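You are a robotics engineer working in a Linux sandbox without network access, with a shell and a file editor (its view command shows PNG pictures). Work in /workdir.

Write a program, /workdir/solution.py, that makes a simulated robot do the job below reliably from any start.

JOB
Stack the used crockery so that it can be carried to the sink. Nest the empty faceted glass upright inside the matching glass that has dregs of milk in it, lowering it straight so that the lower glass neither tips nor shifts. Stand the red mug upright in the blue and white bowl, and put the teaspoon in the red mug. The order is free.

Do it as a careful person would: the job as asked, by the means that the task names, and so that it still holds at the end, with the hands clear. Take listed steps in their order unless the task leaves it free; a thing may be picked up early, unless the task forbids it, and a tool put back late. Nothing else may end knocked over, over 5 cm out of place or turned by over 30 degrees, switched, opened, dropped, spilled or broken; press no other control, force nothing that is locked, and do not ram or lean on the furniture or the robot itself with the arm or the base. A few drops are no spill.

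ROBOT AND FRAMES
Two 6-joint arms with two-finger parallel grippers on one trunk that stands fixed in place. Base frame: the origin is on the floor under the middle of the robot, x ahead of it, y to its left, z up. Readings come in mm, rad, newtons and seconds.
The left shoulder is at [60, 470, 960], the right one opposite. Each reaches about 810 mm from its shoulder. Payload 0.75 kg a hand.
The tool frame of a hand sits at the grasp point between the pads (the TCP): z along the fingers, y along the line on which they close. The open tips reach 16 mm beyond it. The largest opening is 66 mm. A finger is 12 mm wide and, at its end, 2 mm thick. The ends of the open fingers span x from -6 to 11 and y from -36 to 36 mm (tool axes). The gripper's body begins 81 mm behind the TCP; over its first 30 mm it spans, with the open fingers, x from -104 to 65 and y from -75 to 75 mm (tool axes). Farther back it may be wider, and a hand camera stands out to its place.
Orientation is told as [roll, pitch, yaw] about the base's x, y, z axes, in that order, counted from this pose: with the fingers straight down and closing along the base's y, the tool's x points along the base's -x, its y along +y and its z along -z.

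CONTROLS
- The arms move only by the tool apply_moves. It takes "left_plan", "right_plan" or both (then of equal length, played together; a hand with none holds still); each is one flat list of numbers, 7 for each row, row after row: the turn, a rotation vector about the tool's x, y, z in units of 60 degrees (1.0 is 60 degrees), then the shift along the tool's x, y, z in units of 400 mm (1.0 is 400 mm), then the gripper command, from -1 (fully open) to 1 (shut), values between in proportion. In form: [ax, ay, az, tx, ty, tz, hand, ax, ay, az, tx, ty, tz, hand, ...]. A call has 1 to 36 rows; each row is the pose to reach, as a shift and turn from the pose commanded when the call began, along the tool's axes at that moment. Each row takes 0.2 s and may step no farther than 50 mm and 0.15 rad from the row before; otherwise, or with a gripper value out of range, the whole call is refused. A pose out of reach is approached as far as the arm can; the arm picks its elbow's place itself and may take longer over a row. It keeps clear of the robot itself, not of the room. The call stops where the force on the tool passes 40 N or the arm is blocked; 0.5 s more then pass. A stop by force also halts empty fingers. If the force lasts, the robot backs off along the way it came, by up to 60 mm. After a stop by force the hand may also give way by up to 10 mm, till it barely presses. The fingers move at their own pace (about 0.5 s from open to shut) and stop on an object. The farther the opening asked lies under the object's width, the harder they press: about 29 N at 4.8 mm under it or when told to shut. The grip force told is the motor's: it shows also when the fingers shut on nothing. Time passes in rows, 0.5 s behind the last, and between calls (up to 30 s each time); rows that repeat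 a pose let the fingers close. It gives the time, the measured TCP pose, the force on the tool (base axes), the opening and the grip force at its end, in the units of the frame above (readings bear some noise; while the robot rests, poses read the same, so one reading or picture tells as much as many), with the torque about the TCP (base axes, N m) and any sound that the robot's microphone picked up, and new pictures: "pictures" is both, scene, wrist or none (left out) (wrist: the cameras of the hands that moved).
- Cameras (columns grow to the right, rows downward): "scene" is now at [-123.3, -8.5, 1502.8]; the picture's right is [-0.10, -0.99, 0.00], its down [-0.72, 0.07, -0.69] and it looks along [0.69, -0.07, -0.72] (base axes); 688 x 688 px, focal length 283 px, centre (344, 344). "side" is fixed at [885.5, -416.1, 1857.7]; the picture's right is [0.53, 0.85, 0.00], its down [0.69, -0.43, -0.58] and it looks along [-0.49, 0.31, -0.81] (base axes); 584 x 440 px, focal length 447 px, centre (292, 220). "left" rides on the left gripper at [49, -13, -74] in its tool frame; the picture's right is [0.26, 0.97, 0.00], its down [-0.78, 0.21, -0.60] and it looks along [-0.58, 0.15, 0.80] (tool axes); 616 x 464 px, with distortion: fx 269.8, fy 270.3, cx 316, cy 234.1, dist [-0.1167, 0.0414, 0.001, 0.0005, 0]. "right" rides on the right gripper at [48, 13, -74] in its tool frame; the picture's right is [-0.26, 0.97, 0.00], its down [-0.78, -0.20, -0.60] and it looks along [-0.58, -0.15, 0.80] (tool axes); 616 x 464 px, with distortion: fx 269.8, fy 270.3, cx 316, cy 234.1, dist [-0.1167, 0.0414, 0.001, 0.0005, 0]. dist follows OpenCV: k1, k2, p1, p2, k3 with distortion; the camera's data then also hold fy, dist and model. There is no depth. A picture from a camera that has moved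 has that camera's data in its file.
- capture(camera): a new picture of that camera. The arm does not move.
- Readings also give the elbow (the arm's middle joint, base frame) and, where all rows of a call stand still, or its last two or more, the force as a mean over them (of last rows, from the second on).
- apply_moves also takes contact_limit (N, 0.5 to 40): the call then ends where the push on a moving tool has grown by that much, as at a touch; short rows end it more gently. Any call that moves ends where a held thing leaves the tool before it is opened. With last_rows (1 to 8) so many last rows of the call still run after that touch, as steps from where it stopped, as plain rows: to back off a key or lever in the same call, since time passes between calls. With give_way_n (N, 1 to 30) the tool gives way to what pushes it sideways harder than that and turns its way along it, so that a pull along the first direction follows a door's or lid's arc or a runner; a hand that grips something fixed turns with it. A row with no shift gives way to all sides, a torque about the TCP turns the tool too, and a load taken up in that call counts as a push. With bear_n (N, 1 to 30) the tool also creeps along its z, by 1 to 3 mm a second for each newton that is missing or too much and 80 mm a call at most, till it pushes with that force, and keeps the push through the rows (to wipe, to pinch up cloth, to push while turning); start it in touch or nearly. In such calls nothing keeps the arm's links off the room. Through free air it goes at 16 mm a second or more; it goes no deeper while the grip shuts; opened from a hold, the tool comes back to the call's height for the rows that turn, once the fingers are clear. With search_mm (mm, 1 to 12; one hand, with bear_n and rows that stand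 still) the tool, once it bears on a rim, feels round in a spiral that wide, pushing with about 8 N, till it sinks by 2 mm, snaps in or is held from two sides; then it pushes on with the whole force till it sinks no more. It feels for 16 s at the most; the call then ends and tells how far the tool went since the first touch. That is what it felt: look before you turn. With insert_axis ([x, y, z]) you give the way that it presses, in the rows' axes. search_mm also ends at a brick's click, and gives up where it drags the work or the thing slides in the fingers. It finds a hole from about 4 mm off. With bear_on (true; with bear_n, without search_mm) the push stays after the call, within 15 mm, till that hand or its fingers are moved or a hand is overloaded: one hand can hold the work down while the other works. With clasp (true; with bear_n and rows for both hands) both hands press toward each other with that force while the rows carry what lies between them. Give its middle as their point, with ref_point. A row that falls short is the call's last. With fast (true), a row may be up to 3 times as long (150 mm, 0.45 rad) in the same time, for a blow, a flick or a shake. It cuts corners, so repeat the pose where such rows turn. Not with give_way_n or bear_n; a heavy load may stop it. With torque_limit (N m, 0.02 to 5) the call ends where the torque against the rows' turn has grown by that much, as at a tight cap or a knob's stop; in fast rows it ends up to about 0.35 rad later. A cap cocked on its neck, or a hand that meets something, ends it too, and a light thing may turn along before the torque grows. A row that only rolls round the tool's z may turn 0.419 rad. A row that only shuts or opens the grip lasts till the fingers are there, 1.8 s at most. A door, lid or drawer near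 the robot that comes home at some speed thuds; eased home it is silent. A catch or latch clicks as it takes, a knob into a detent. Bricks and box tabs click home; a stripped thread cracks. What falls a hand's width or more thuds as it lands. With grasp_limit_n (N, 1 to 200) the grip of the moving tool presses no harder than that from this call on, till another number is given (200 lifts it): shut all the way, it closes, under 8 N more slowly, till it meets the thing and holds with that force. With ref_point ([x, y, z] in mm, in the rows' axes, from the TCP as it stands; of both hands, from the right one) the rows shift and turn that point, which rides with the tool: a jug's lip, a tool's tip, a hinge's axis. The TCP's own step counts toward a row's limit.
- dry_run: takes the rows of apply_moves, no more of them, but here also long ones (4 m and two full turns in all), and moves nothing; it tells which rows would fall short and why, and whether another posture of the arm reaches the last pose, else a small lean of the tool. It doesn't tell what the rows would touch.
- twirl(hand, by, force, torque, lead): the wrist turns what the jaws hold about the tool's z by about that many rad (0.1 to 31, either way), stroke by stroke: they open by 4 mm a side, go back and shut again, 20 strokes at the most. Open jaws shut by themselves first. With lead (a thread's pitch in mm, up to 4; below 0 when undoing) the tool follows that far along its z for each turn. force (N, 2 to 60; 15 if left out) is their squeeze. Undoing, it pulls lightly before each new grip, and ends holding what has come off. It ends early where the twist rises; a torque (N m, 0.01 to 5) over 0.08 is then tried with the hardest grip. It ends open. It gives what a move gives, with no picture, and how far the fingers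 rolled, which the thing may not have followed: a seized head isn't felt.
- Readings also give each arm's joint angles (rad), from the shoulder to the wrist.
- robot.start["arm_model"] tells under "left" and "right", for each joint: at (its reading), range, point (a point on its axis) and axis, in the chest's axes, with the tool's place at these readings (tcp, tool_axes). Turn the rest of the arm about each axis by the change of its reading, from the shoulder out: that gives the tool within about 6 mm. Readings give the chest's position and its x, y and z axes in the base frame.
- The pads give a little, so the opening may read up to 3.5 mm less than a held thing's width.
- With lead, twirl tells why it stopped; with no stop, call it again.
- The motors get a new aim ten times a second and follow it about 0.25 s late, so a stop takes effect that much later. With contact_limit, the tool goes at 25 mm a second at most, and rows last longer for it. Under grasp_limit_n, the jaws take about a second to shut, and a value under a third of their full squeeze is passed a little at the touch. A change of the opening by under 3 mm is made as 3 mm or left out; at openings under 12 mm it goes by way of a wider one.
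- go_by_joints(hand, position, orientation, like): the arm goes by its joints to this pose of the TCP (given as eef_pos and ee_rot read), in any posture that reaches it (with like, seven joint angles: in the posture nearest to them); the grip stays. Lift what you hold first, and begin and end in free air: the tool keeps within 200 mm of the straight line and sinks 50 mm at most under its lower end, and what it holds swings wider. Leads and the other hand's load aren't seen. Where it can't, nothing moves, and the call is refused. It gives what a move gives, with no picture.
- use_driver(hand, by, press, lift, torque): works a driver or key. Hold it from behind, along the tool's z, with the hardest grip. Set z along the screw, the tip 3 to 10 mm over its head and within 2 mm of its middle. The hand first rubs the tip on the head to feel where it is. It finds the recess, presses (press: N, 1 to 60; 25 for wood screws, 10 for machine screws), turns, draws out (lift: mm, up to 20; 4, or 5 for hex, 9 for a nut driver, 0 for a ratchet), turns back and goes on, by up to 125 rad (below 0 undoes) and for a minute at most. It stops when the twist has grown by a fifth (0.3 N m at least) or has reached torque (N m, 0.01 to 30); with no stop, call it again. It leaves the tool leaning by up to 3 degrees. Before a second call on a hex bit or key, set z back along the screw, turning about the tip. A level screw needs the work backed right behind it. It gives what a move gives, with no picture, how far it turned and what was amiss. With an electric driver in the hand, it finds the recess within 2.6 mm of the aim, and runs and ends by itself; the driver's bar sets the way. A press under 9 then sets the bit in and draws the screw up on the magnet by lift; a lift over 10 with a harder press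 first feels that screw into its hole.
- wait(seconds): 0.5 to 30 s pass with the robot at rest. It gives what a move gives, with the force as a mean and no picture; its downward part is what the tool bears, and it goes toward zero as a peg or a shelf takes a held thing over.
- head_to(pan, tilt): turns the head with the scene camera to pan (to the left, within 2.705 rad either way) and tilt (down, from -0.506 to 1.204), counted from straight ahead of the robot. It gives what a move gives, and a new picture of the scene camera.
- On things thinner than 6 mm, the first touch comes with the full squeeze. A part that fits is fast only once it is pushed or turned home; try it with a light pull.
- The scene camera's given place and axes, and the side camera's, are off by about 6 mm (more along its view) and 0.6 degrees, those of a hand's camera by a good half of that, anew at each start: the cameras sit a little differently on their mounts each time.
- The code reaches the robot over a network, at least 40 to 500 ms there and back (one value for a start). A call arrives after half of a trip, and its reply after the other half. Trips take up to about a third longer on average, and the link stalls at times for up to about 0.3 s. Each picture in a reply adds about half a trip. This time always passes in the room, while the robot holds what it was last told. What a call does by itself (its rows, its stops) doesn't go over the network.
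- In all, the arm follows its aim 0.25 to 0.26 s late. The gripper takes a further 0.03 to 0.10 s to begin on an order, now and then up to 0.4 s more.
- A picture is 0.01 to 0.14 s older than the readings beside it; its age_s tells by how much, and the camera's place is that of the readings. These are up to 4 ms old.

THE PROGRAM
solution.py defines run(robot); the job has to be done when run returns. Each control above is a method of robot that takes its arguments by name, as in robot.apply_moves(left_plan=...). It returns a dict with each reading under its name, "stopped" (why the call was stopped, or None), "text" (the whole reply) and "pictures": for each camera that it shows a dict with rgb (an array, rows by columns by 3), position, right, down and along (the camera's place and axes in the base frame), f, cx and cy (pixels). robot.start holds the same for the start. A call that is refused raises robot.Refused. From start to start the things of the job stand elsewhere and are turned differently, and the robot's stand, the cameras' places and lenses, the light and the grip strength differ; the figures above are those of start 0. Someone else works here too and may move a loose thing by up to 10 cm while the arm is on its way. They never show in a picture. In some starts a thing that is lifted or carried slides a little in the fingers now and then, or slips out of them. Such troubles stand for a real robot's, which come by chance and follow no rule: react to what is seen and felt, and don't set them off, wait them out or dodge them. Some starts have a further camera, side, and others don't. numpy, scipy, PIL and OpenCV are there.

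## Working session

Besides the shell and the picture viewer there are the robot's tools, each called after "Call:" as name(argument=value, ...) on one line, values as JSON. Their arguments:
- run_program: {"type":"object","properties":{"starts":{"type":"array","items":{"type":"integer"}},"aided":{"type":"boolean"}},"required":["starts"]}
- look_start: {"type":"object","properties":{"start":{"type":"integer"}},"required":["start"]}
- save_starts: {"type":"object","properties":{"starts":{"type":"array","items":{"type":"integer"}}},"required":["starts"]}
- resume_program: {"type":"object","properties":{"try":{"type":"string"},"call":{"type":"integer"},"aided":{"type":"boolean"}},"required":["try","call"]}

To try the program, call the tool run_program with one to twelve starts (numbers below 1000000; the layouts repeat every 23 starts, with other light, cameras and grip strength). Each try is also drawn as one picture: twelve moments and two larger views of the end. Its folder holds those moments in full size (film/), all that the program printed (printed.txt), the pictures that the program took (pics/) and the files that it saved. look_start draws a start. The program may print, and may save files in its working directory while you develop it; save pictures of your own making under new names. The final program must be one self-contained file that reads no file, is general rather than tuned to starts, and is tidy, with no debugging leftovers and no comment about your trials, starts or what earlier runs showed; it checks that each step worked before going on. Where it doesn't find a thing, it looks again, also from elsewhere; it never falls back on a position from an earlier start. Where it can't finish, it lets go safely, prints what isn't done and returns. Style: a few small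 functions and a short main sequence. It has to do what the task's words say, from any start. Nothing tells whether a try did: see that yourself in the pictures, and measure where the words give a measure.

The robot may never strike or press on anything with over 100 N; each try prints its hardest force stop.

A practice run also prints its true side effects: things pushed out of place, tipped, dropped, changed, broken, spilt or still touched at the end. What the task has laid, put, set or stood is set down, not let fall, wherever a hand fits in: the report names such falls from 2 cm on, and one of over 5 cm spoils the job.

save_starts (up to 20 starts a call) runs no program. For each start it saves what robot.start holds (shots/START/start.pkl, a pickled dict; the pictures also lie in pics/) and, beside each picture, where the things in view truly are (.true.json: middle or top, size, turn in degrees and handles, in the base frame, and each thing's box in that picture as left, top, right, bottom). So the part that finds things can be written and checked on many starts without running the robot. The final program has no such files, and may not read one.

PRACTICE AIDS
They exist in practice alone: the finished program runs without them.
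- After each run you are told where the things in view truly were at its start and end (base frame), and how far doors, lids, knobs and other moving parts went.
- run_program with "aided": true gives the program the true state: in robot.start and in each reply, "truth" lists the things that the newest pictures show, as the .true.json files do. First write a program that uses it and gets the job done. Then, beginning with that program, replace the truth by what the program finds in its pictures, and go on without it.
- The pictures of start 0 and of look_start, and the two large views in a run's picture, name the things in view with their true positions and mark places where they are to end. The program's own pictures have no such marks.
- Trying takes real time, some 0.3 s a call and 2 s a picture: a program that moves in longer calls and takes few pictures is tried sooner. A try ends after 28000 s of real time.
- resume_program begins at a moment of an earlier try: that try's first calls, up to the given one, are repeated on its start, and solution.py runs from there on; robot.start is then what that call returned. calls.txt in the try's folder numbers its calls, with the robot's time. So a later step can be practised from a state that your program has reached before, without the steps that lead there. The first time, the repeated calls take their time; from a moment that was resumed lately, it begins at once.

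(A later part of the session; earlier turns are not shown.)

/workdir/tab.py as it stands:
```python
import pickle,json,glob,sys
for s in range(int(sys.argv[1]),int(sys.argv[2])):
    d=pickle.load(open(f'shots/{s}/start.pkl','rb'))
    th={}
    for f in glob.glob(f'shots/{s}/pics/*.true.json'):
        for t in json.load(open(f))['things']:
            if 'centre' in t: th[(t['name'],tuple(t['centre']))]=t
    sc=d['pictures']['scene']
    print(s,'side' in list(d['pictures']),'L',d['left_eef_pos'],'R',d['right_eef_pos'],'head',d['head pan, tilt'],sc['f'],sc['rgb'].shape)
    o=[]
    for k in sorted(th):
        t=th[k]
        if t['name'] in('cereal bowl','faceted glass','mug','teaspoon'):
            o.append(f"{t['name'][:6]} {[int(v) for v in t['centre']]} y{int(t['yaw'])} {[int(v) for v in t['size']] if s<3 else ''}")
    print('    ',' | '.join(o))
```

View /workdir/v/a.png

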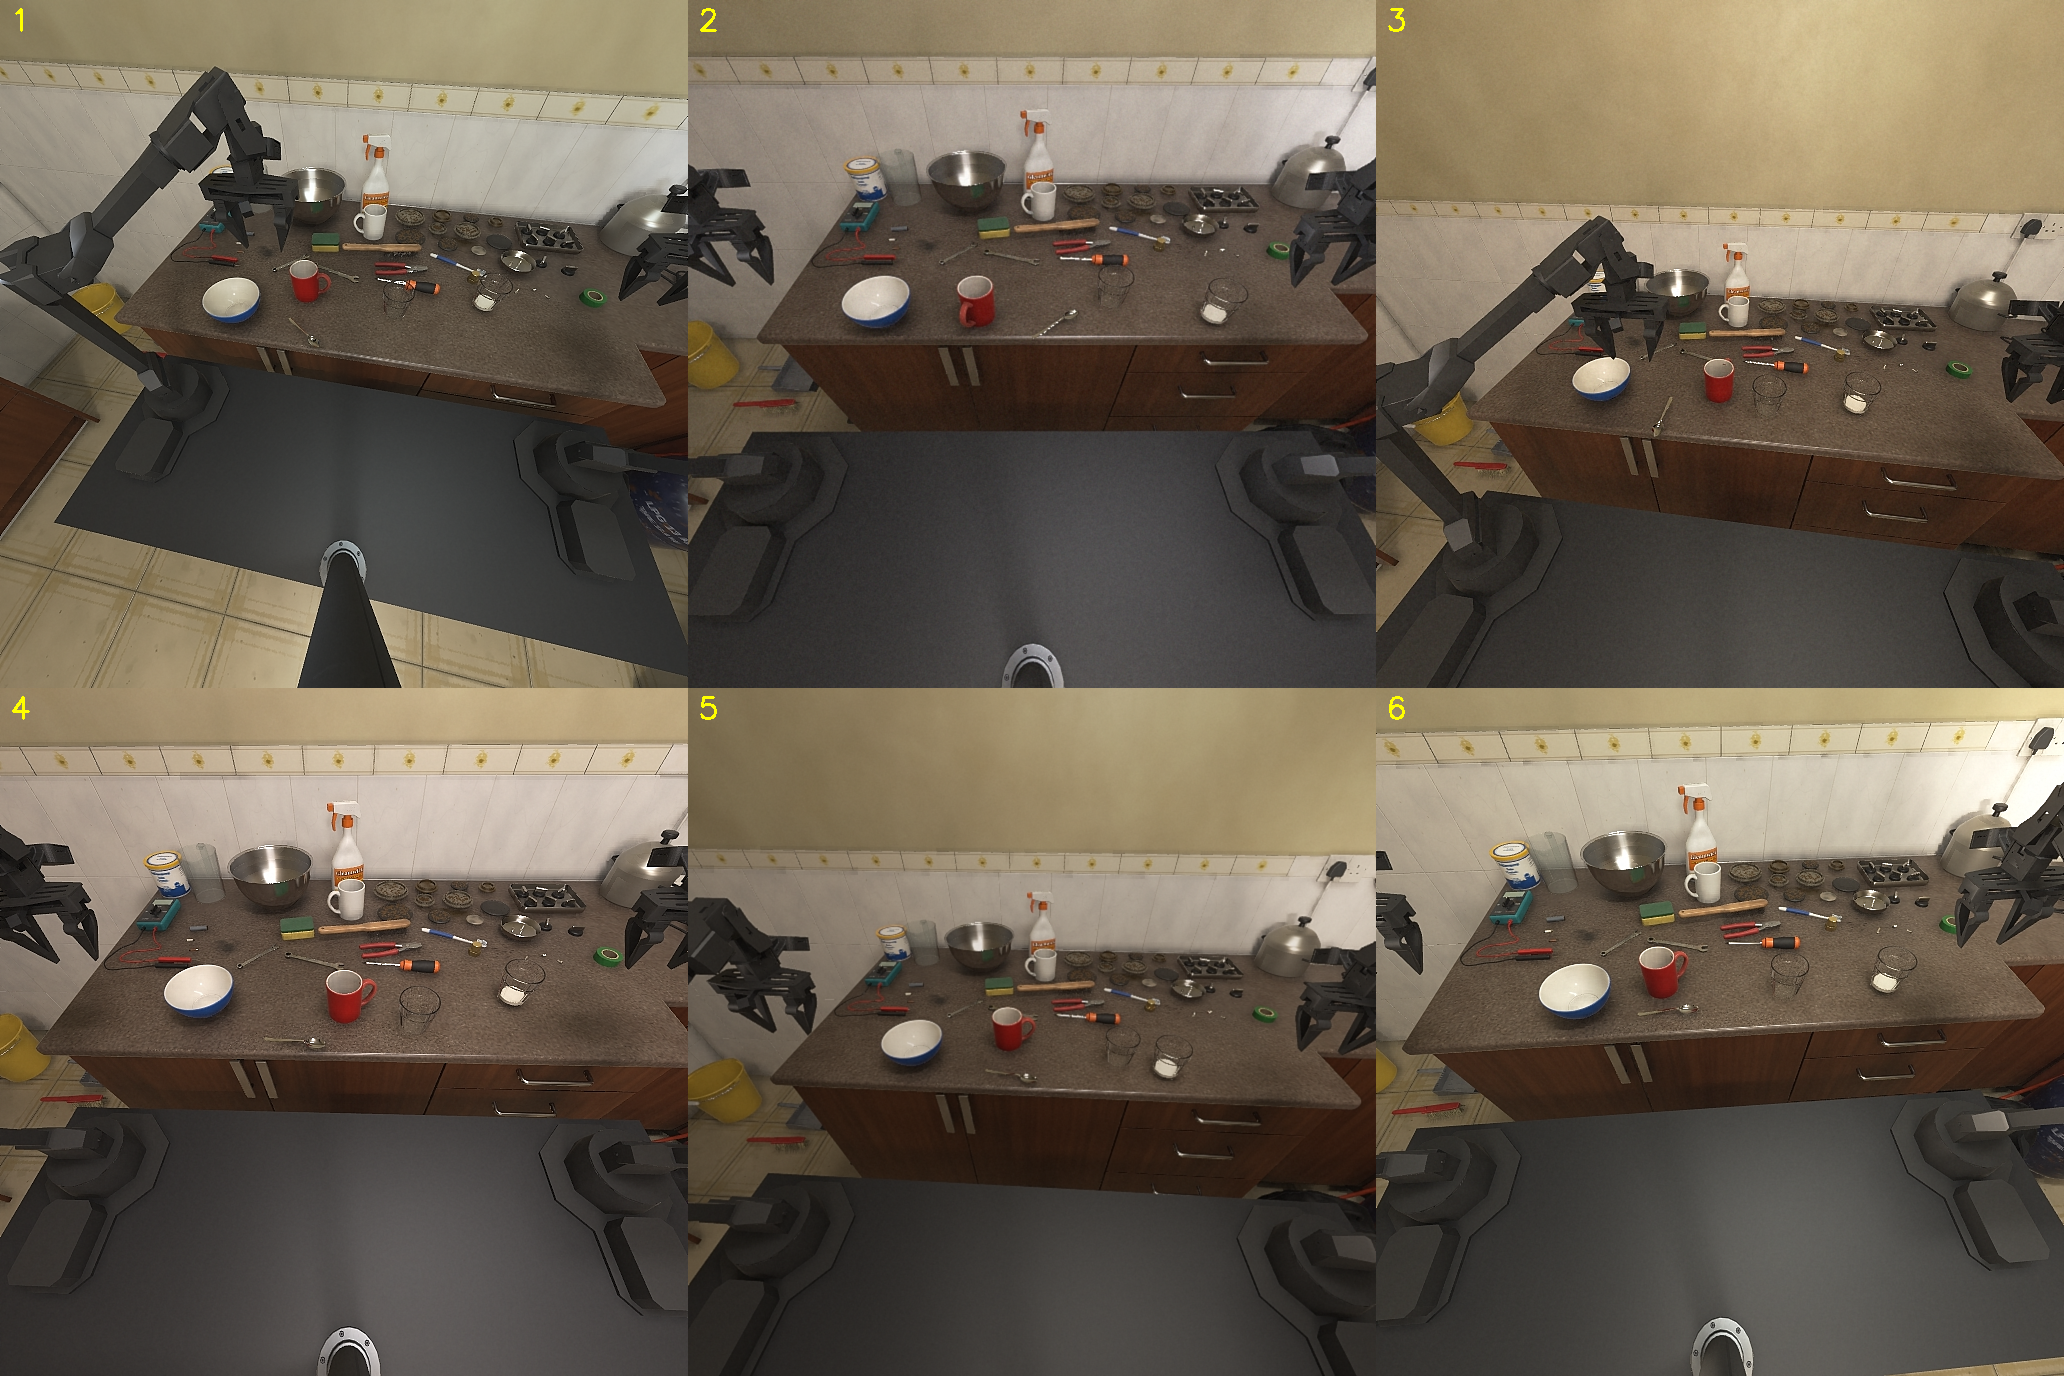

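View /workdir/v/c.png

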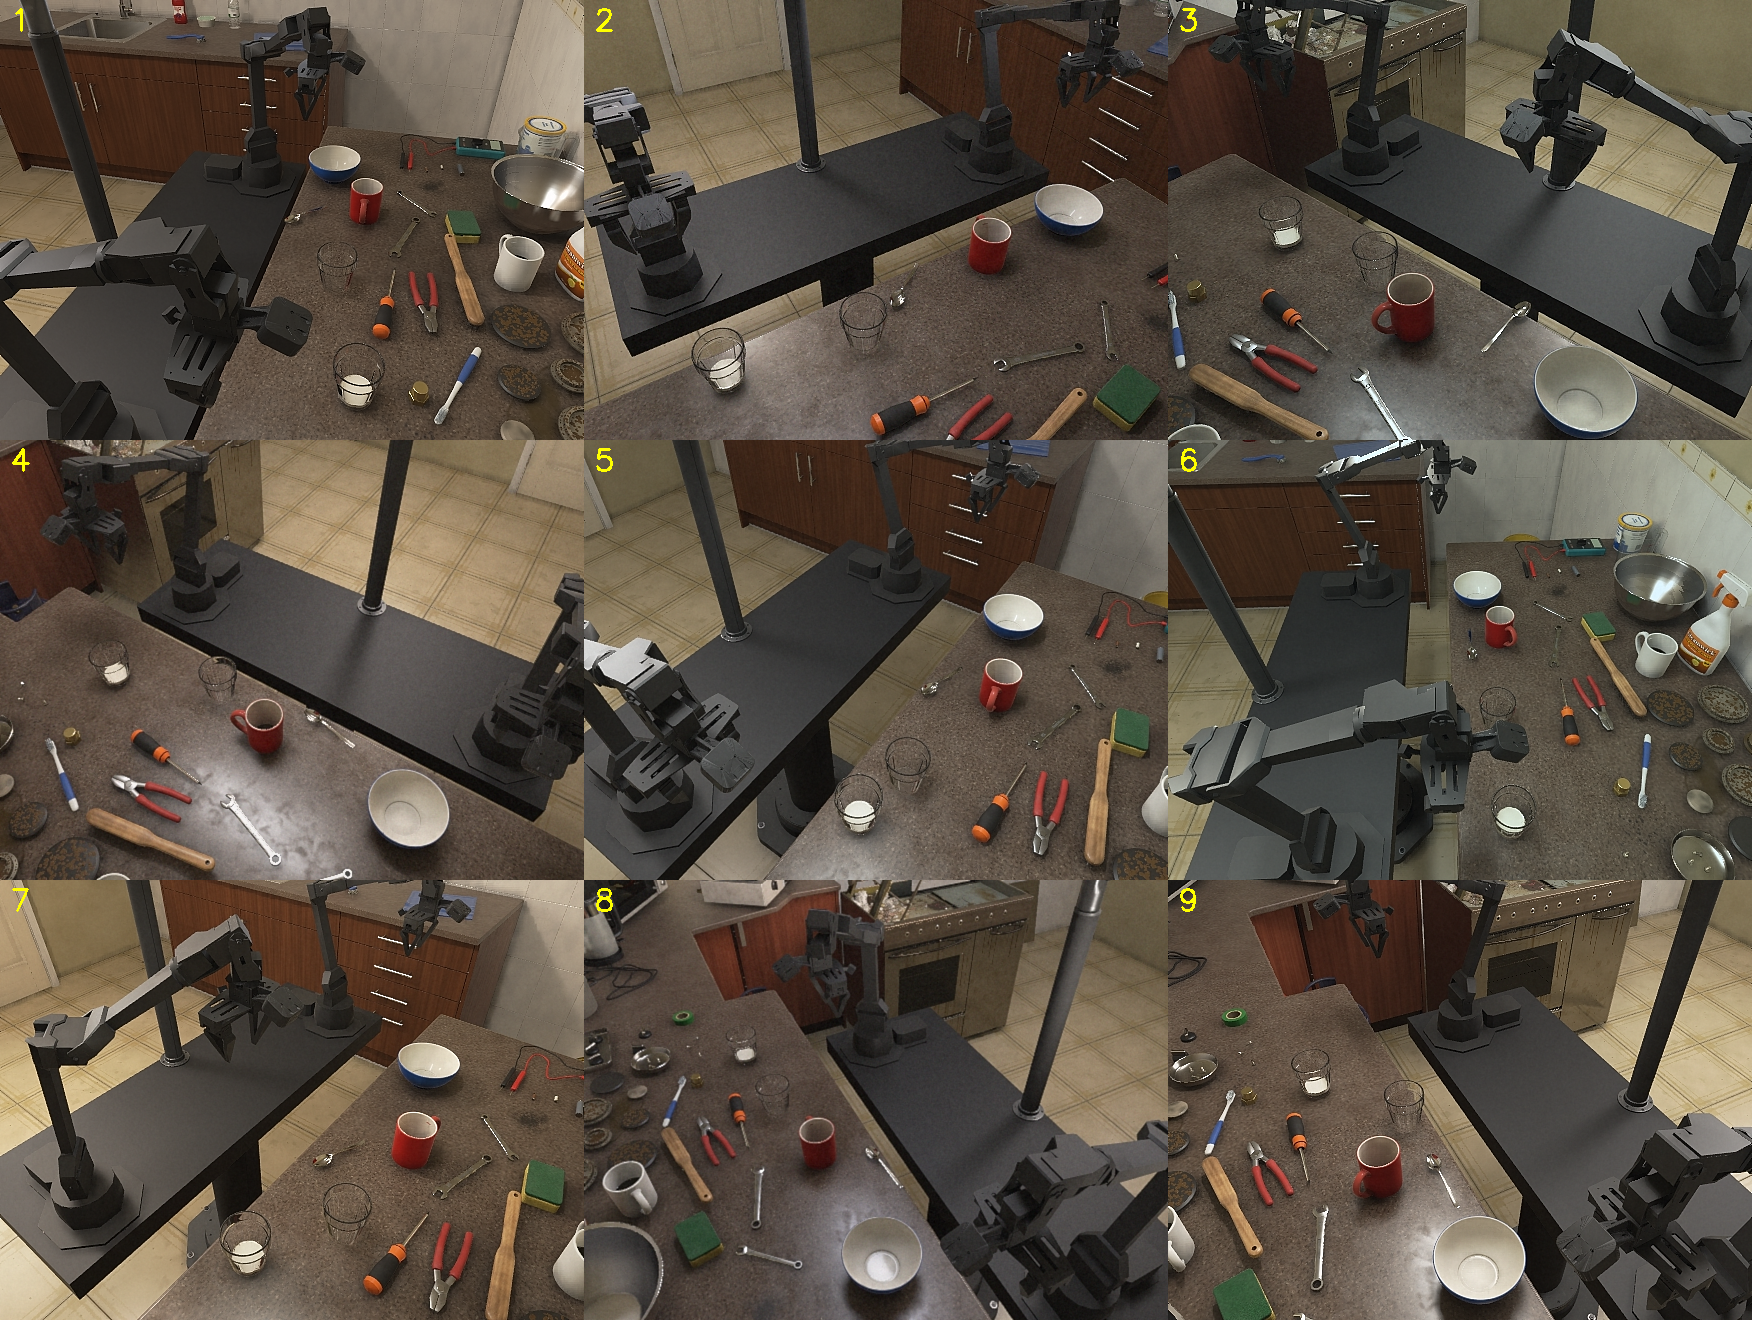

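```bash
cd /workdir; cat > crops.py <<'E'
import pickle,sys,cv2,numpy as np,json
name=sys.argv[1];cam=sys.argv[2]; ss=[int(a) for a in sys.argv[4:]]
ims=[]
for s in ss:
    d=pickle.load(open(f'shots/{s}/start.pkl','rb'))
    if cam not in d['pictures']: continue
    im=d['pictures'][cam]['rgb'][:,:,::-1].copy()
    for t in json.load(open(f'shots/{s}/pics/000_{cam}.true.json'))['things']:
        if name in t['name']:
            b=t['box'];c=((b[0]+b[2])/2,(b[1]+b[3])/2)
            r=45
            cr=cv2.getRectSubPix(im,(2*r,2*r),c)
            cr=cv2.resize(cr,(360,360),interpolation=cv2.INTER_CUBIC)
            cv2.putText(cr,str(s),(10,30),0,1,(0,255,255),2)
            ims.append(cr)
n=5
while len(ims)%n: ims.append(ims[0]*0)
cv2.imwrite(sys.argv[3],np.vstack([np.hstack(ims[i:i+n]) for i in range(0,len(ims),n)]))
E
python3 crops.py glass scene v/a.png 0 1 2 3 4 5 6 7 8 9; python3 crops.py spoon side v/b.png 0 1 2 3 4 5 6 7 8 9 10 11 12 13 14 15 16 17 18 19
```

```text
(no output)
```

View /workdir/v/a.png

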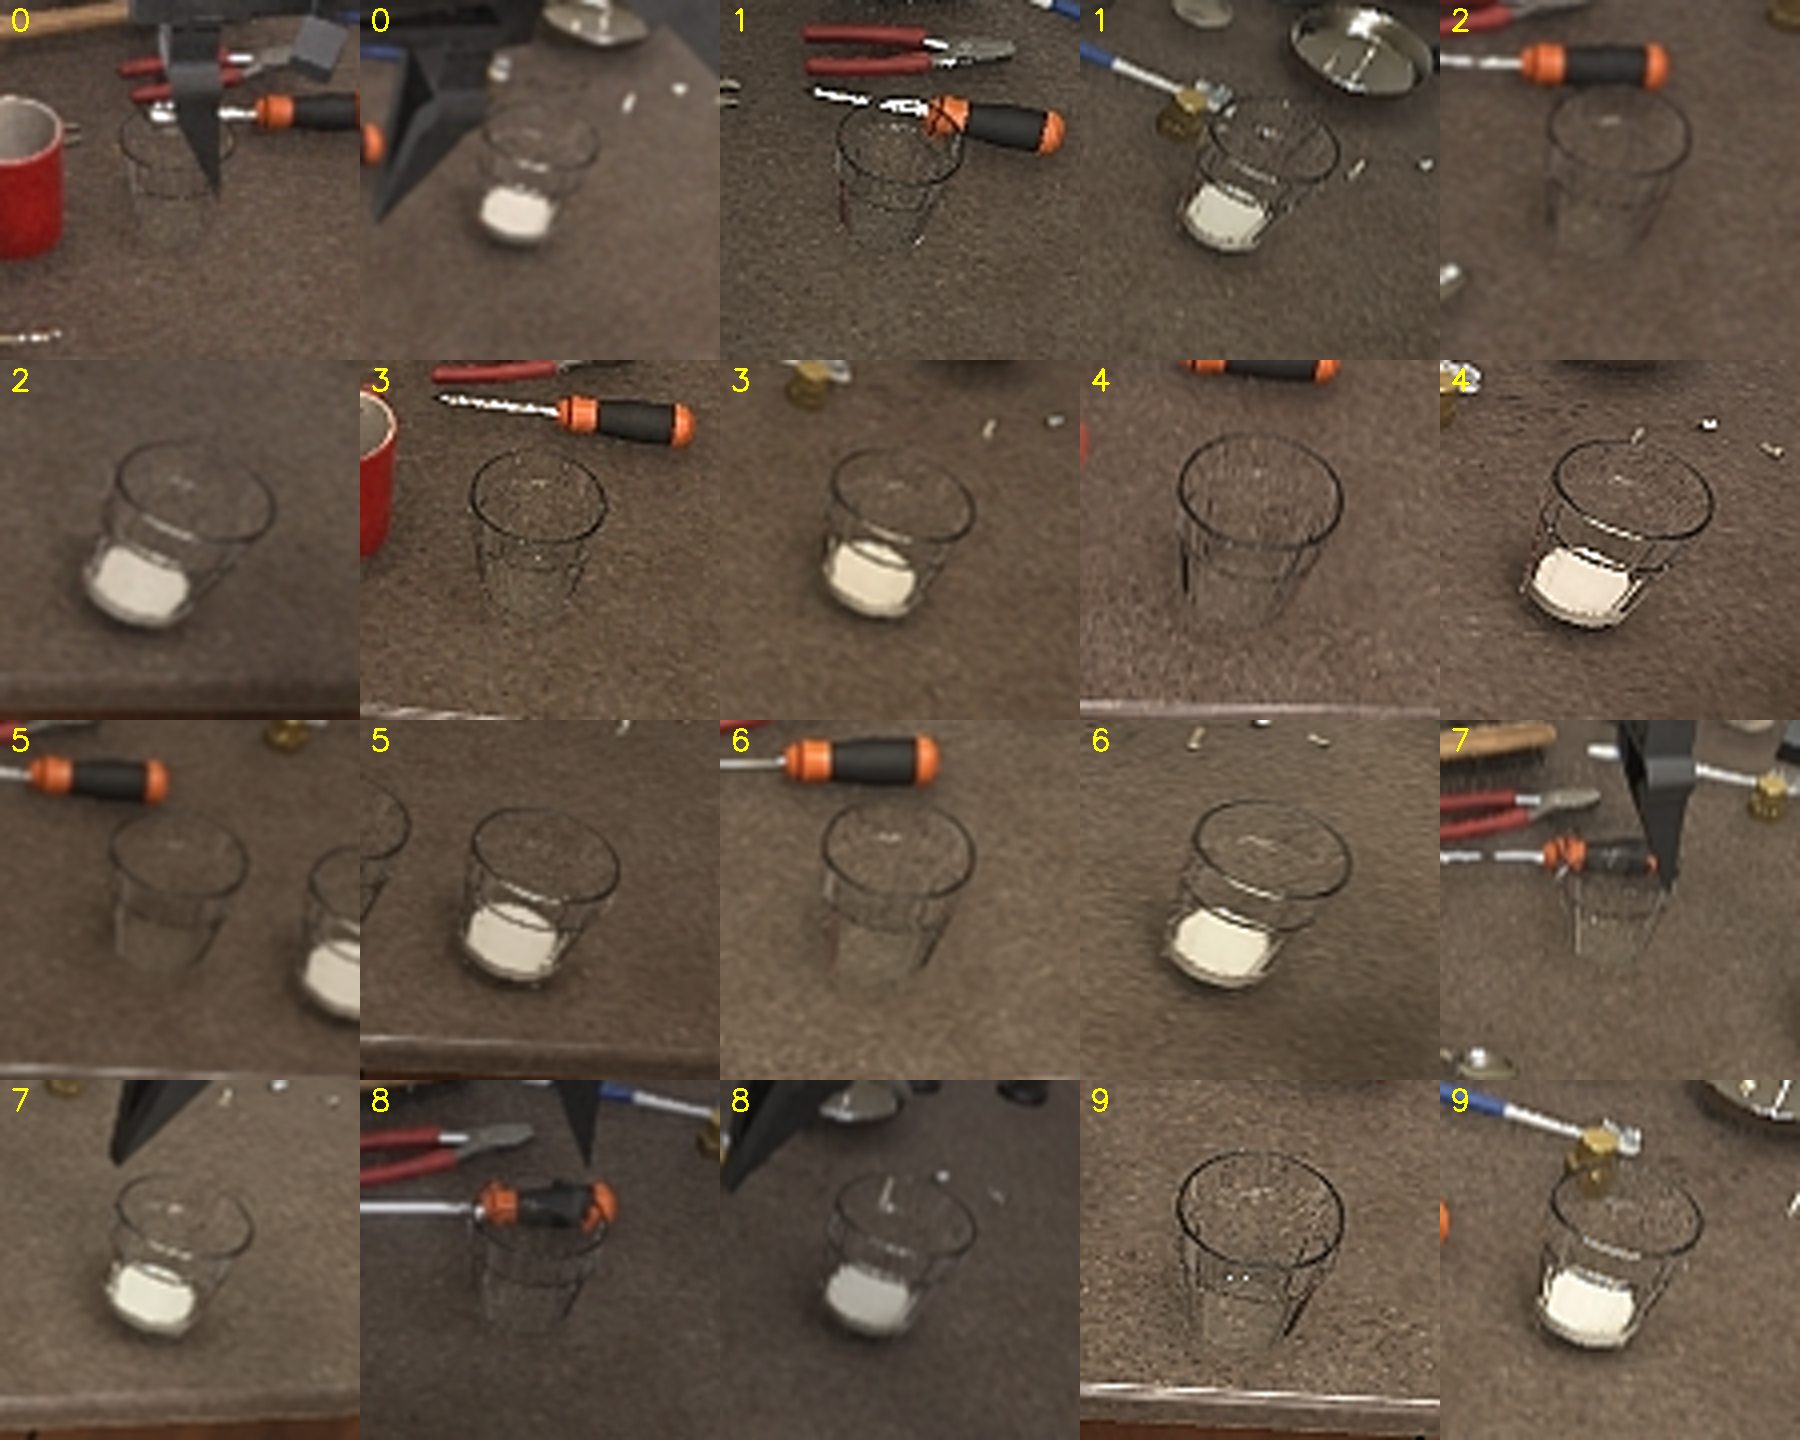

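View /workdir/v/b.png

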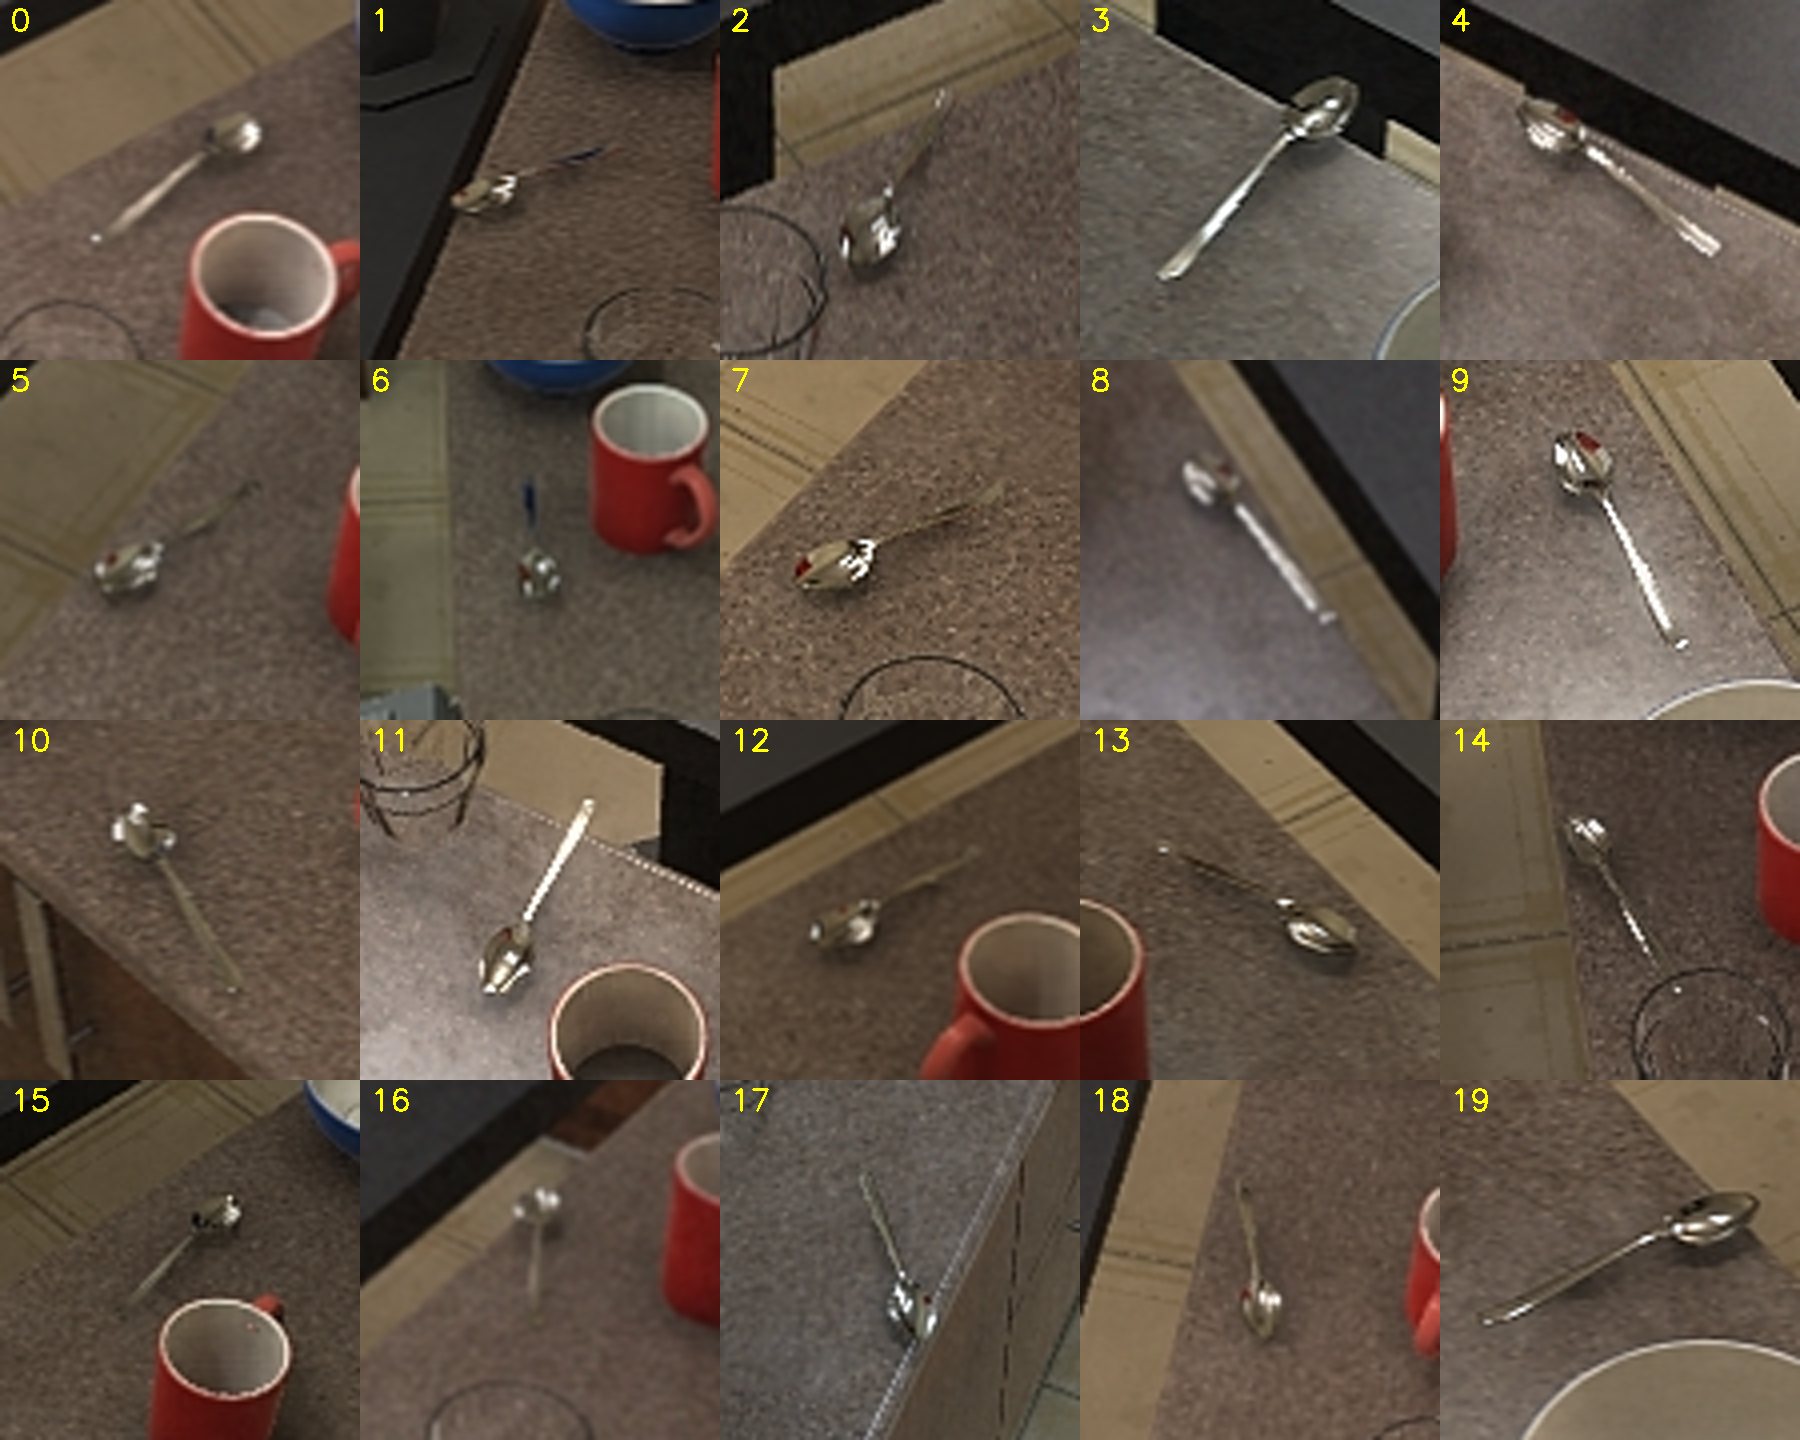

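```bash
cd /workdir
cat > kin.py <<'E'
import numpy as np
from scipy.spatial.transform import Rotation as Rot
DOWN=np.diag([-1.,1.,-1.])
def rot(v): return Rot.from_rotvec(np.asarray(v,float)).as_matrix()
def rotvec(R): return Rot.from_matrix(R).as_rotvec()
def pose_of(r,h):
    return np.array(r[h+'_eef_pos'],float), Rot.from_euler('xyz',r[h+'_ee_rot']).as_matrix()@DOWN
SIGN={'left':-1,'right':1}
def shoulder(h): return np.array([60.,-470.*SIGN[h],960.])
def Rz(a): return rot([0,0,a])
def Ry(a): return rot([0,a,0])
L1,L2,L3,OFF=305.9,300.,200.,0.1974
def fk(h,q):
    s=SIGN[h]
    R1=Rz(s*q[0])
    e=shoulder(h)+R1@Ry(q[1]+OFF)@[0,0,L1]
    R3=R1@Ry(q[1]+q[3])
    w=e+R3@[0,0,L2]
    R=R3@Rz(s*q[4])@Ry(q[5])@Rz(s*q[6])
    return w+R[:,2]*L3,R
LO=np.array([-3.054,-1.815,-1,0.035,-3.054,-1.832,-3.054]);HI=np.array([3.054,1.221,1,3.106,3.054,2.199,3.054])
def ik(h,p,R):
    s=SIGN[h]
    w=p-R[:,2]*L3-shoulder(h)
    d=np.linalg.norm(w)
    if d>L1+L2-0.01 or d<60: return None
    az=np.arctan2(w[1],w[0])
    bend=np.arccos((d*d-L1*L1-L2*L2)/(2*L1*L2))
    up=np.arctan2(np.hypot(w[0],w[1]),w[2])-np.arctan2(L2*np.sin(bend),L1+L2*np.cos(bend))
    M=(Rz(az)@Ry(up+bend)).T@R
    return np.array([s*az,up-OFF,0,bend+OFF,s*np.arctan2(M[1,2],M[0,2]),np.arccos(np.clip(M[2,2],-1,1)),s*np.arctan2(M[2,1],-M[2,0])])
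def tool(az,tilt,side=0.):
    """az: heading of tool -x; tilt>0 fingers point toward heading."""
    return Rz(az)@Ry(-tilt)@rot([side,0,0])@DOWN
if __name__=='__main__':
    import pickle
    for s in range(4):
        d=pickle.load(open(f'shots/{s}/start.pkl','rb'))
        for h in SIGN:
            p,R=pose_of(d,h);q=np.array(d[h+'_joint angles'])
            p2,R2=fk(h,q)
            print(h,(p2-p).round(1),rotvec(R2@R.T).round(3),(ik(h,p,R)-q).round(3))
E
python3 kin.py
cat > solution.py <<'E'
import sys,os,pickle,time
print(os.getcwd(),os.listdir('.'),__file__ if '__file__' in globals() else None)
try: print(os.listdir('/workdir'))
except Exception as e: print(e)
E
sed '/^if __name__/,$d' kin.py >> solution.py
cat >> solution.py <<'E'
LOG=[]
class Arm:
    def __init__(s,robot,h):
        s.robot,s.h=robot,h; s.r=robot.start; s.cp,s.cR=pose_of(s.r,h); s.g=-1
    def rows(s,poses,**kw):
        for i in range(0,len(poses),36):
            ch=poses[i:i+36];plan=[]
            for p,R in ch:
                plan+=[*(rotvec(s.cR.T@R)/np.radians(60)),*(s.cR.T@(p-s.cp)/400),s.g]
            k=dict(kw)
            if i+36<len(poses): k['pictures']='none'
            t=time.time()
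            s.r=s.robot.apply_moves(**{s.h+'_plan':[float(v) for v in plan]},**k)
            s.cp,s.cR=ch[-1]
            LOG.append((s.h,s.cp,s.cR,s.r))
            p,R=pose_of(s.r,s.h)
            print(len(LOG),s.h,'t',s.r['time'],'err',(p-s.cp).round(1),np.degrees(rotvec(R@s.cR.T)).round(2),s.r['stopped'],s.r[s.h+'_contact_force'],np.round(s.r[s.h+'_joint angles'],2),round(time.time()-t,1))
    def joint(s,p,R,**kw):
        q0=ik(s.h,s.cp,s.cR);q1=ik(s.h,p,R)
        n=int(max(np.abs(q1-q0).max()/0.09,np.linalg.norm(p-s.cp)/25))+1
        s.rows([fk(s.h,q0+(q1-q0)*k/n) for k in range(1,n+1)]+[(p,R)],**kw)
def run(robot):
    a=Arm(robot,'right')
    T=robot.start['truth']
    print(type(T),str(T)[:600])
    g=np.array([485,-198,1010.])
    az=np.arctan2(272,425)
    for dp,daz,tilt in [((-80,-50,80),0,0),((-80,-50,40),0,0),((-40,-50,40),0,0),((-40,-90,40),0,0),((-80,-50,40),0,0),((-80,-50,40),0,0.3),((-40,-40,60),1.4,0),((0,0,60),2.8,-0.5),((0,0,100),2.8,-0.5),((0,0,30),2.8,-0.5),((-40,-240,60),2.8-az,-0.5),((-40,-240,60),1.5-az,0),((-100,-240,60),-az,0)]:
        a.joint(g+dp,tool(az+daz,tilt),pictures='wrist')
    print(a.r['text'])
    print(a.r.keys())
    pickle.dump(LOG,open('log.pkl','wb'))
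E
```

```text
left [ 0.4  0.1 -0.2] [-0.     0.     0.001] [ 0.    -0.001  0.     0.    -0.     0.    -0.   ]
right [ 0.4  0.3 -0.7] [-0.002  0.002  0.002] [ 0.001 -0.003  0.     0.001 -0.001 -0.001  0.002]
left [ 0.2 -0.5 -0.3] [ 0.     0.002 -0.001] [ 0.    -0.002  0.     0.001 -0.001 -0.     0.001]
right [ 0.2  0.3 -0.1] [0. 0. 0.] [-0.001 -0.001  0.     0.    -0.     0.    -0.001]
left [ 0.4 -0.  -0.1] [-0.     0.    -0.001] [-0.    -0.001  0.     0.001 -0.     0.     0.001]
right [ 0.2 -0.1 -0. ] [-0.  0.  0.] [ 0.    -0.001  0.     0.001  0.    -0.     0.   ]
left [ 0.9 -0.3 -0.2] [-0.     0.001  0.002] [ 0.002 -0.003  0.     0.003 -0.    -0.    -0.001]
right [ 0.2 -0.1 -0. ] [0. 0. 0.] [ 0.    -0.001  0.     0.    -0.    -0.     0.001]
```

Call:
run_program(starts=[2], aided=true)

```text
start 2: the program ran to its end; ended at 34 s after 13 calls; force stops 0; side effects: none; picture: runs/003_start2/film.png
truly, at the start (base frame, mm): faceted glass middle [485.0, -198.0, 965.0], turned -20.0 degrees; faceted glass middle [435.0, -442.0, 965.0], turned 76.0 degrees; mug middle [422.0, 134.0, 967.0], turned 160.0 degrees; cereal bowl middle [436.0, 358.0, 954.0], turned -169.0 degrees; teaspoon middle [409.0, -57.0, 927.0], turned -55.0 degrees; black probe middle [645.0, 428.0, 926.0], turned -90.0 degrees; red probe middle [670.0, 428.0, 926.0], turned -90.0 degrees
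truly, at the end (base frame, mm): faceted glass middle [485.0, -198.0, 965.0], turned -20.0 degrees; faceted glass middle [435.0, -442.0, 965.0], turned 76.0 degrees; mug middle [422.0, 134.0, 967.0], turned 160.0 degrees; cereal bowl middle [436.0, 358.0, 954.0], turned -169.0 degrees; teaspoon middle [409.0, -57.0, 927.0], turned -55.0 degrees; hob screw middle [690.0, -510.0, 928.0], turned -90.0 degrees; blanking cap middle [720.0, -380.0, 944.0], turned -90.0 degrees; gas union middle [720.0, -380.0, 935.0], turned -90.0 degrees; cross-head screwdriver middle [650.0, -170.0, 934.0], turned 86.0 degrees; hob screw middle [686.0, -600.0, 923.0], turned -87.0 degrees; hob screw middle [712.0, -568.0, 923.0], turned 47.0 degrees; tool drawer middle [615.0, -531.0, 774.0], slid to 0.0 (shut 0.0, open 420.0); black probe middle [645.0, 428.0, 926.0], turned -90.0 degrees; red probe middle [670.0, 428.0, 926.0], turned -90.0 degrees; detail brush middle [790.0, -335.0, 928.0], turned -114.0 degrees; hob screw middle [804.0, -530.0, 932.0], turned -90.0 degrees
truly, parts that move: tool drawer slides from 0 (shut) to 420 (open) mm: 0 at the start, 0 to 0 on the way, 0 at the end
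6] [-0.96  1.5  -0.13] None [17.3, 9.5, 6.1] [ 0.45  0.26  0.    1.3  -0.    1.61 -0.12] 1.9
5 right t 9.1 err [  2.6   1.  -10.1] [-1.07  1.36 -0.02] None [16.1, 9.5, 6.1] [ 0.57  0.2   0.    1.38 -0.    1.59  0.  ] 1.9
6 right t 11.1 err [ 1.9  0.7 -8.6] [-1.1  1.2 -0.1] None [12.8, 9.1, 6.0] [ 0.57  0.    0.    1.66 -0.01  1.21  0.01] 2.5
7 right t 15.4 err [-1.1  0.  -0.2] [-0.41 -0.05 -0.02] None [-16.3, -10.0, -9.7] [ 0.55  0.33  0.    1.1  -0.01  1.72 -1.42] 4.3
8 right t 19.2 err [  2.6   1.  -14.7] [-1.29  1.29 -0.63] None [9.8, 7.1, 2.7] [ 0.65  0.22  0.    1.37 -0.23  1.13 -2.66] 4.0
9 right t 20.7 err [  1.7   1.3 -10. ] [-0.94  0.9  -0.21] None [-7.0, -5.6, -9.2] [ 0.65  0.22  0.    1.23 -0.21  1.26 -2.7 ] 1.9
10 right t 22.3 err [ 2.2  2.5 -9.7] [-0.95  0.95  0.07] None [10.8, 8.7, 4.4] [ 0.65  0.22  0.    1.46 -0.23  1.03 -2.65] 2.0
11 right t 25.4 err [ 2.9  2.4 -4.9] [-0.29  1.01  0.36] None [13.2, 3.0, 2.8] [ 0.22 -0.17  0.    1.82 -0.29  1.09 -2.51] 3.5
12 right t 29.0 err [-1.1  0.1  0.6] [-0.23  0.02  0.34] None [-15.5, -1.3, -8.5] [ 0.09  0.09  0.    1.43 -0.    1.63 -1.42] 4.3
13 right t 33.5 err [ 3.5 -0.3 -5.2] [-0.12  1.15  0.23] None [14.5, -0.8, 5.7] [ 0.1  -0.08  0.    1.65  0.    1.59  0.09] 4.9
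time: 33.5
left_eef_pos: [299.8, 470.7, 1158.1]
left_ee_rot: [0.0, 0.009, -0.002]
left_contact_force: [-0.2, 0.2, -0.1]
left_torque: [-0.01, -0.02, -0.03]
left_finger_gap: 66.1
left_gripper_force: 0.0
left_joint angles: [-0.002, -0.335, 0.0, 1.585, 0.0, 1.902, -0.005]
left_elbow: [17.0, 470.1, 1263.1]
right_eef_pos: [388.5, -438.3, 1064.8]
right_ee_rot: [-0.002, 0.02, 0.004]
right_contact_force: [14.5, -0.8, 5.7]
right_torque: [0.11, -0.03, 0.06]
right_finger_gap: 66.1
right_gripper_force: 0.1
right_joint angles: [0.096, -0.084, 0.0, 1.653, 0.0, 1.593, 0.093]
right_elbow: [94.0, -467.1, 1264.0]
right joints allow a turn about the tool's z of: [2.967, -3.142]
chest position: [-0.1, 0.0, 959.8]
chest axes: [[1.0, 0.0, 0.0], [0.0, 1.0, 0.0], [0.0, 0.0, 1.0]]
head pan, tilt: [-0.003, 0.881]
dict_keys(['stopped', 'text', 'time', 'left_eef_pos', 'left_ee_rot', 'left_contact_force', 'left_torque', 'left_finger_gap', 'left_gripper_force', 'left_joint angles', 'left_elbow', 'right_eef_pos', 'right_ee_rot', 'right_contact_force', 'right_torque', 'right_finger_gap', 'right_gripper_force', 'right_joint angles', 'right_elbow', "right joints allow a turn about the tool's z of", 'chest position', 'chest axes', 'head pan, tilt', 'truth', 'pictures'])
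```

```bash
cd /workdir; ls -R runs | head -60; head -c 2500 runs/003_start2/printed.txt; cat runs/003_start2/calls.txt | head -5
```

```text
runs:
003_start2

runs/003_start2:
calls.txt
film
film.png
log.pkl
pics
printed.txt
solution.py

runs/003_start2/film:
00_0s.png
01_6s.png
02_6s.png
03_11s.png
04_11s.png
05_19s.png
06_19s.png
07_25s.png
08_25s.png
09_33s.png
10_33s.png
11_34s.png

runs/003_start2/pics:
000_left.json
000_left.png
000_right.json
000_right.png
000_scene.json
000_scene.png
000_side.json
000_side.png
001_right.json
001_right.png
002_right.json
002_right.png
003_right.json
003_right.png
005_right.json
005_right.png
006_right.json
006_right.png
007_right.json
007_right.png
009_right.json
009_right.png
010_right.json
010_right.png
012_right.json
012_right.png
013_right.json
013_right.png
014_right.json
014_right.png
016_right.json
016_right.png
017_right.json
/workdir/runs/003_start2 ['.link', 'solution.py', 'printed.txt', 'pics'] solution.py
['NOTES.md', 'shots', 'solution.py', 'kin.py', 'crops.py', 'v', 'mont.py', 'tab.py', 'pics', 'start0', 'runs']
<class 'list'> [{'name': 'faceted glass', 'centre': [485.0, -198.0, 965.0], 'size': [84.0, 82.0, 90.0], 'yaw': -20.0, 'tilt': 0, 'foot_top_z': [920.0, 1010.0]}, {'name': 'faceted glass', 'centre': [435.0, -442.0, 965.0], 'size': [84.0, 82.0, 90.0], 'yaw': 76.0, 'tilt': 0, 'foot_top_z': [920.0, 1010.0]}, {'name': 'mug', 'centre': [422.0, 134.0, 967.0], 'size': [116.0, 78.0, 95.0], 'yaw': 160.0, 'tilt': 0, 'foot_top_z': [920.0, 1015.0], 'handles': [[372.0, 153.0, 975.0]]}, {'name': 'cereal bowl', 'centre': [436.0, 358.0, 954.0], 'size': [150.0, 148.0, 68.0], 'yaw': -169.0, 'tilt': 0, 'foot_top_z': [920.0, 988.
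1 right t 3.1 err [-2.1 -3.7 -1.5] [-0.42  0.34 -0.42] None [-13.5, -8.8, -7.9] [ 0.57  0.18  0.    1.25 -0.    1.73  0.  ] 3.7
2 right t 4.5 err [ 1.4 -0.9 -0.3] [-0.35  0.12 -0.3 ] None [5.7, 3.6, 6.4] [ 0.57  0.18  0.    1.38 -0.    1.59  0.  ] 2.0
3 right t 6.0 err [-1.3  1.2 -1.8] [-0.35  0.12 -0.07] None [-16.5, -9.2, -8.8] [ 0.53  0.3   0.    1.21 -0.    1.64 -0.04] 1.8
4 right t 7.4 err [  1.8   2.8 -11.6] [-0.96  1.5  -0.13] None [17.3, 9.5, 6.1] [ 0.45  0.26  0.    1.3  -0.    1.61 -0.12] 1.9
5 right t 9.1 err [  2.6   1.  -10.1] [-1.07  1.36 -0.02] None [16.1, 9.5, 6.1] [ 0.57  0.2   0.    1.38 -0.    1.59  0.  ] 1.9
6 right t 11.1 err [ 1.9  0.7 -8.6] [-1.1  1.2 -0.1] None [12.8, 9.1, 6.0] [ 0.57  0.    0.    1.66 -0.01  1.21  0.01] 2.5
7 right t 15.4 err [-1.1  0.  -0.2] [-0.41 -0.05 -0.02] None [-16.3, -10.0, -9.7] [ 0.55  0.33  0.    1.1  -0.01  1.72 -1.42] 4.3
8 right t 19.2 err [  2.6   1.  -14.7] [-1.29  1.29 -0.63] None [9.8, 7.1, 2.7] [ 0.65  0.22  0.    1.37 -0.23  1.13 -2.66] 4.0
9 right t 20.7 err [  1.7   1.3 -10. ] [-0.94  0.9  -0.21] None [-7.0, -5.6, -9.2] [ 0.65  0.22  0.    1.23 -0.21  1.26 -2.7 ] 1.9
10 right t 22.3 err [ 2.2  2.5 -9.7] [-0.95  0.95  0.07] None [10.8, 8.7, 4.4] [ 0.65  0.22  0.    1.46 -0.23  1.03 -2.65] 2.0
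11 right t 25.4 err [ 2.9  2.4 -4.9] [-0.29  1.01  0.36] None [13.2, 3.0, 2.8] [ 0.22 -0.17  0.    1.82 -0.29  1.09 -2.51] 3.5
12 right t 29.0 err [-1.1  0.1  0.6] [-0.23  0.02  0.34] None [-15.5, -1.3, -8.5] [ 0.09  0.09  0.    1.43 -0.    1.63 -1.42] 4.3
13 right t 33.5 err [ 3.5 -0.3 -5.2] [-0.12  1.15  0.23] None [14.5, -0.8, 5.7] [ 0.1  -0.08  0.    1.65  0.    1.59  0.09] 4.9
time: 33.5
left_eef_pos: [291 3.1 s apply_moves
2 4.5 s apply_moves
3 6.0 s apply_moves
4 7.4 s apply_moves
5 9.1 s apply_moves
```

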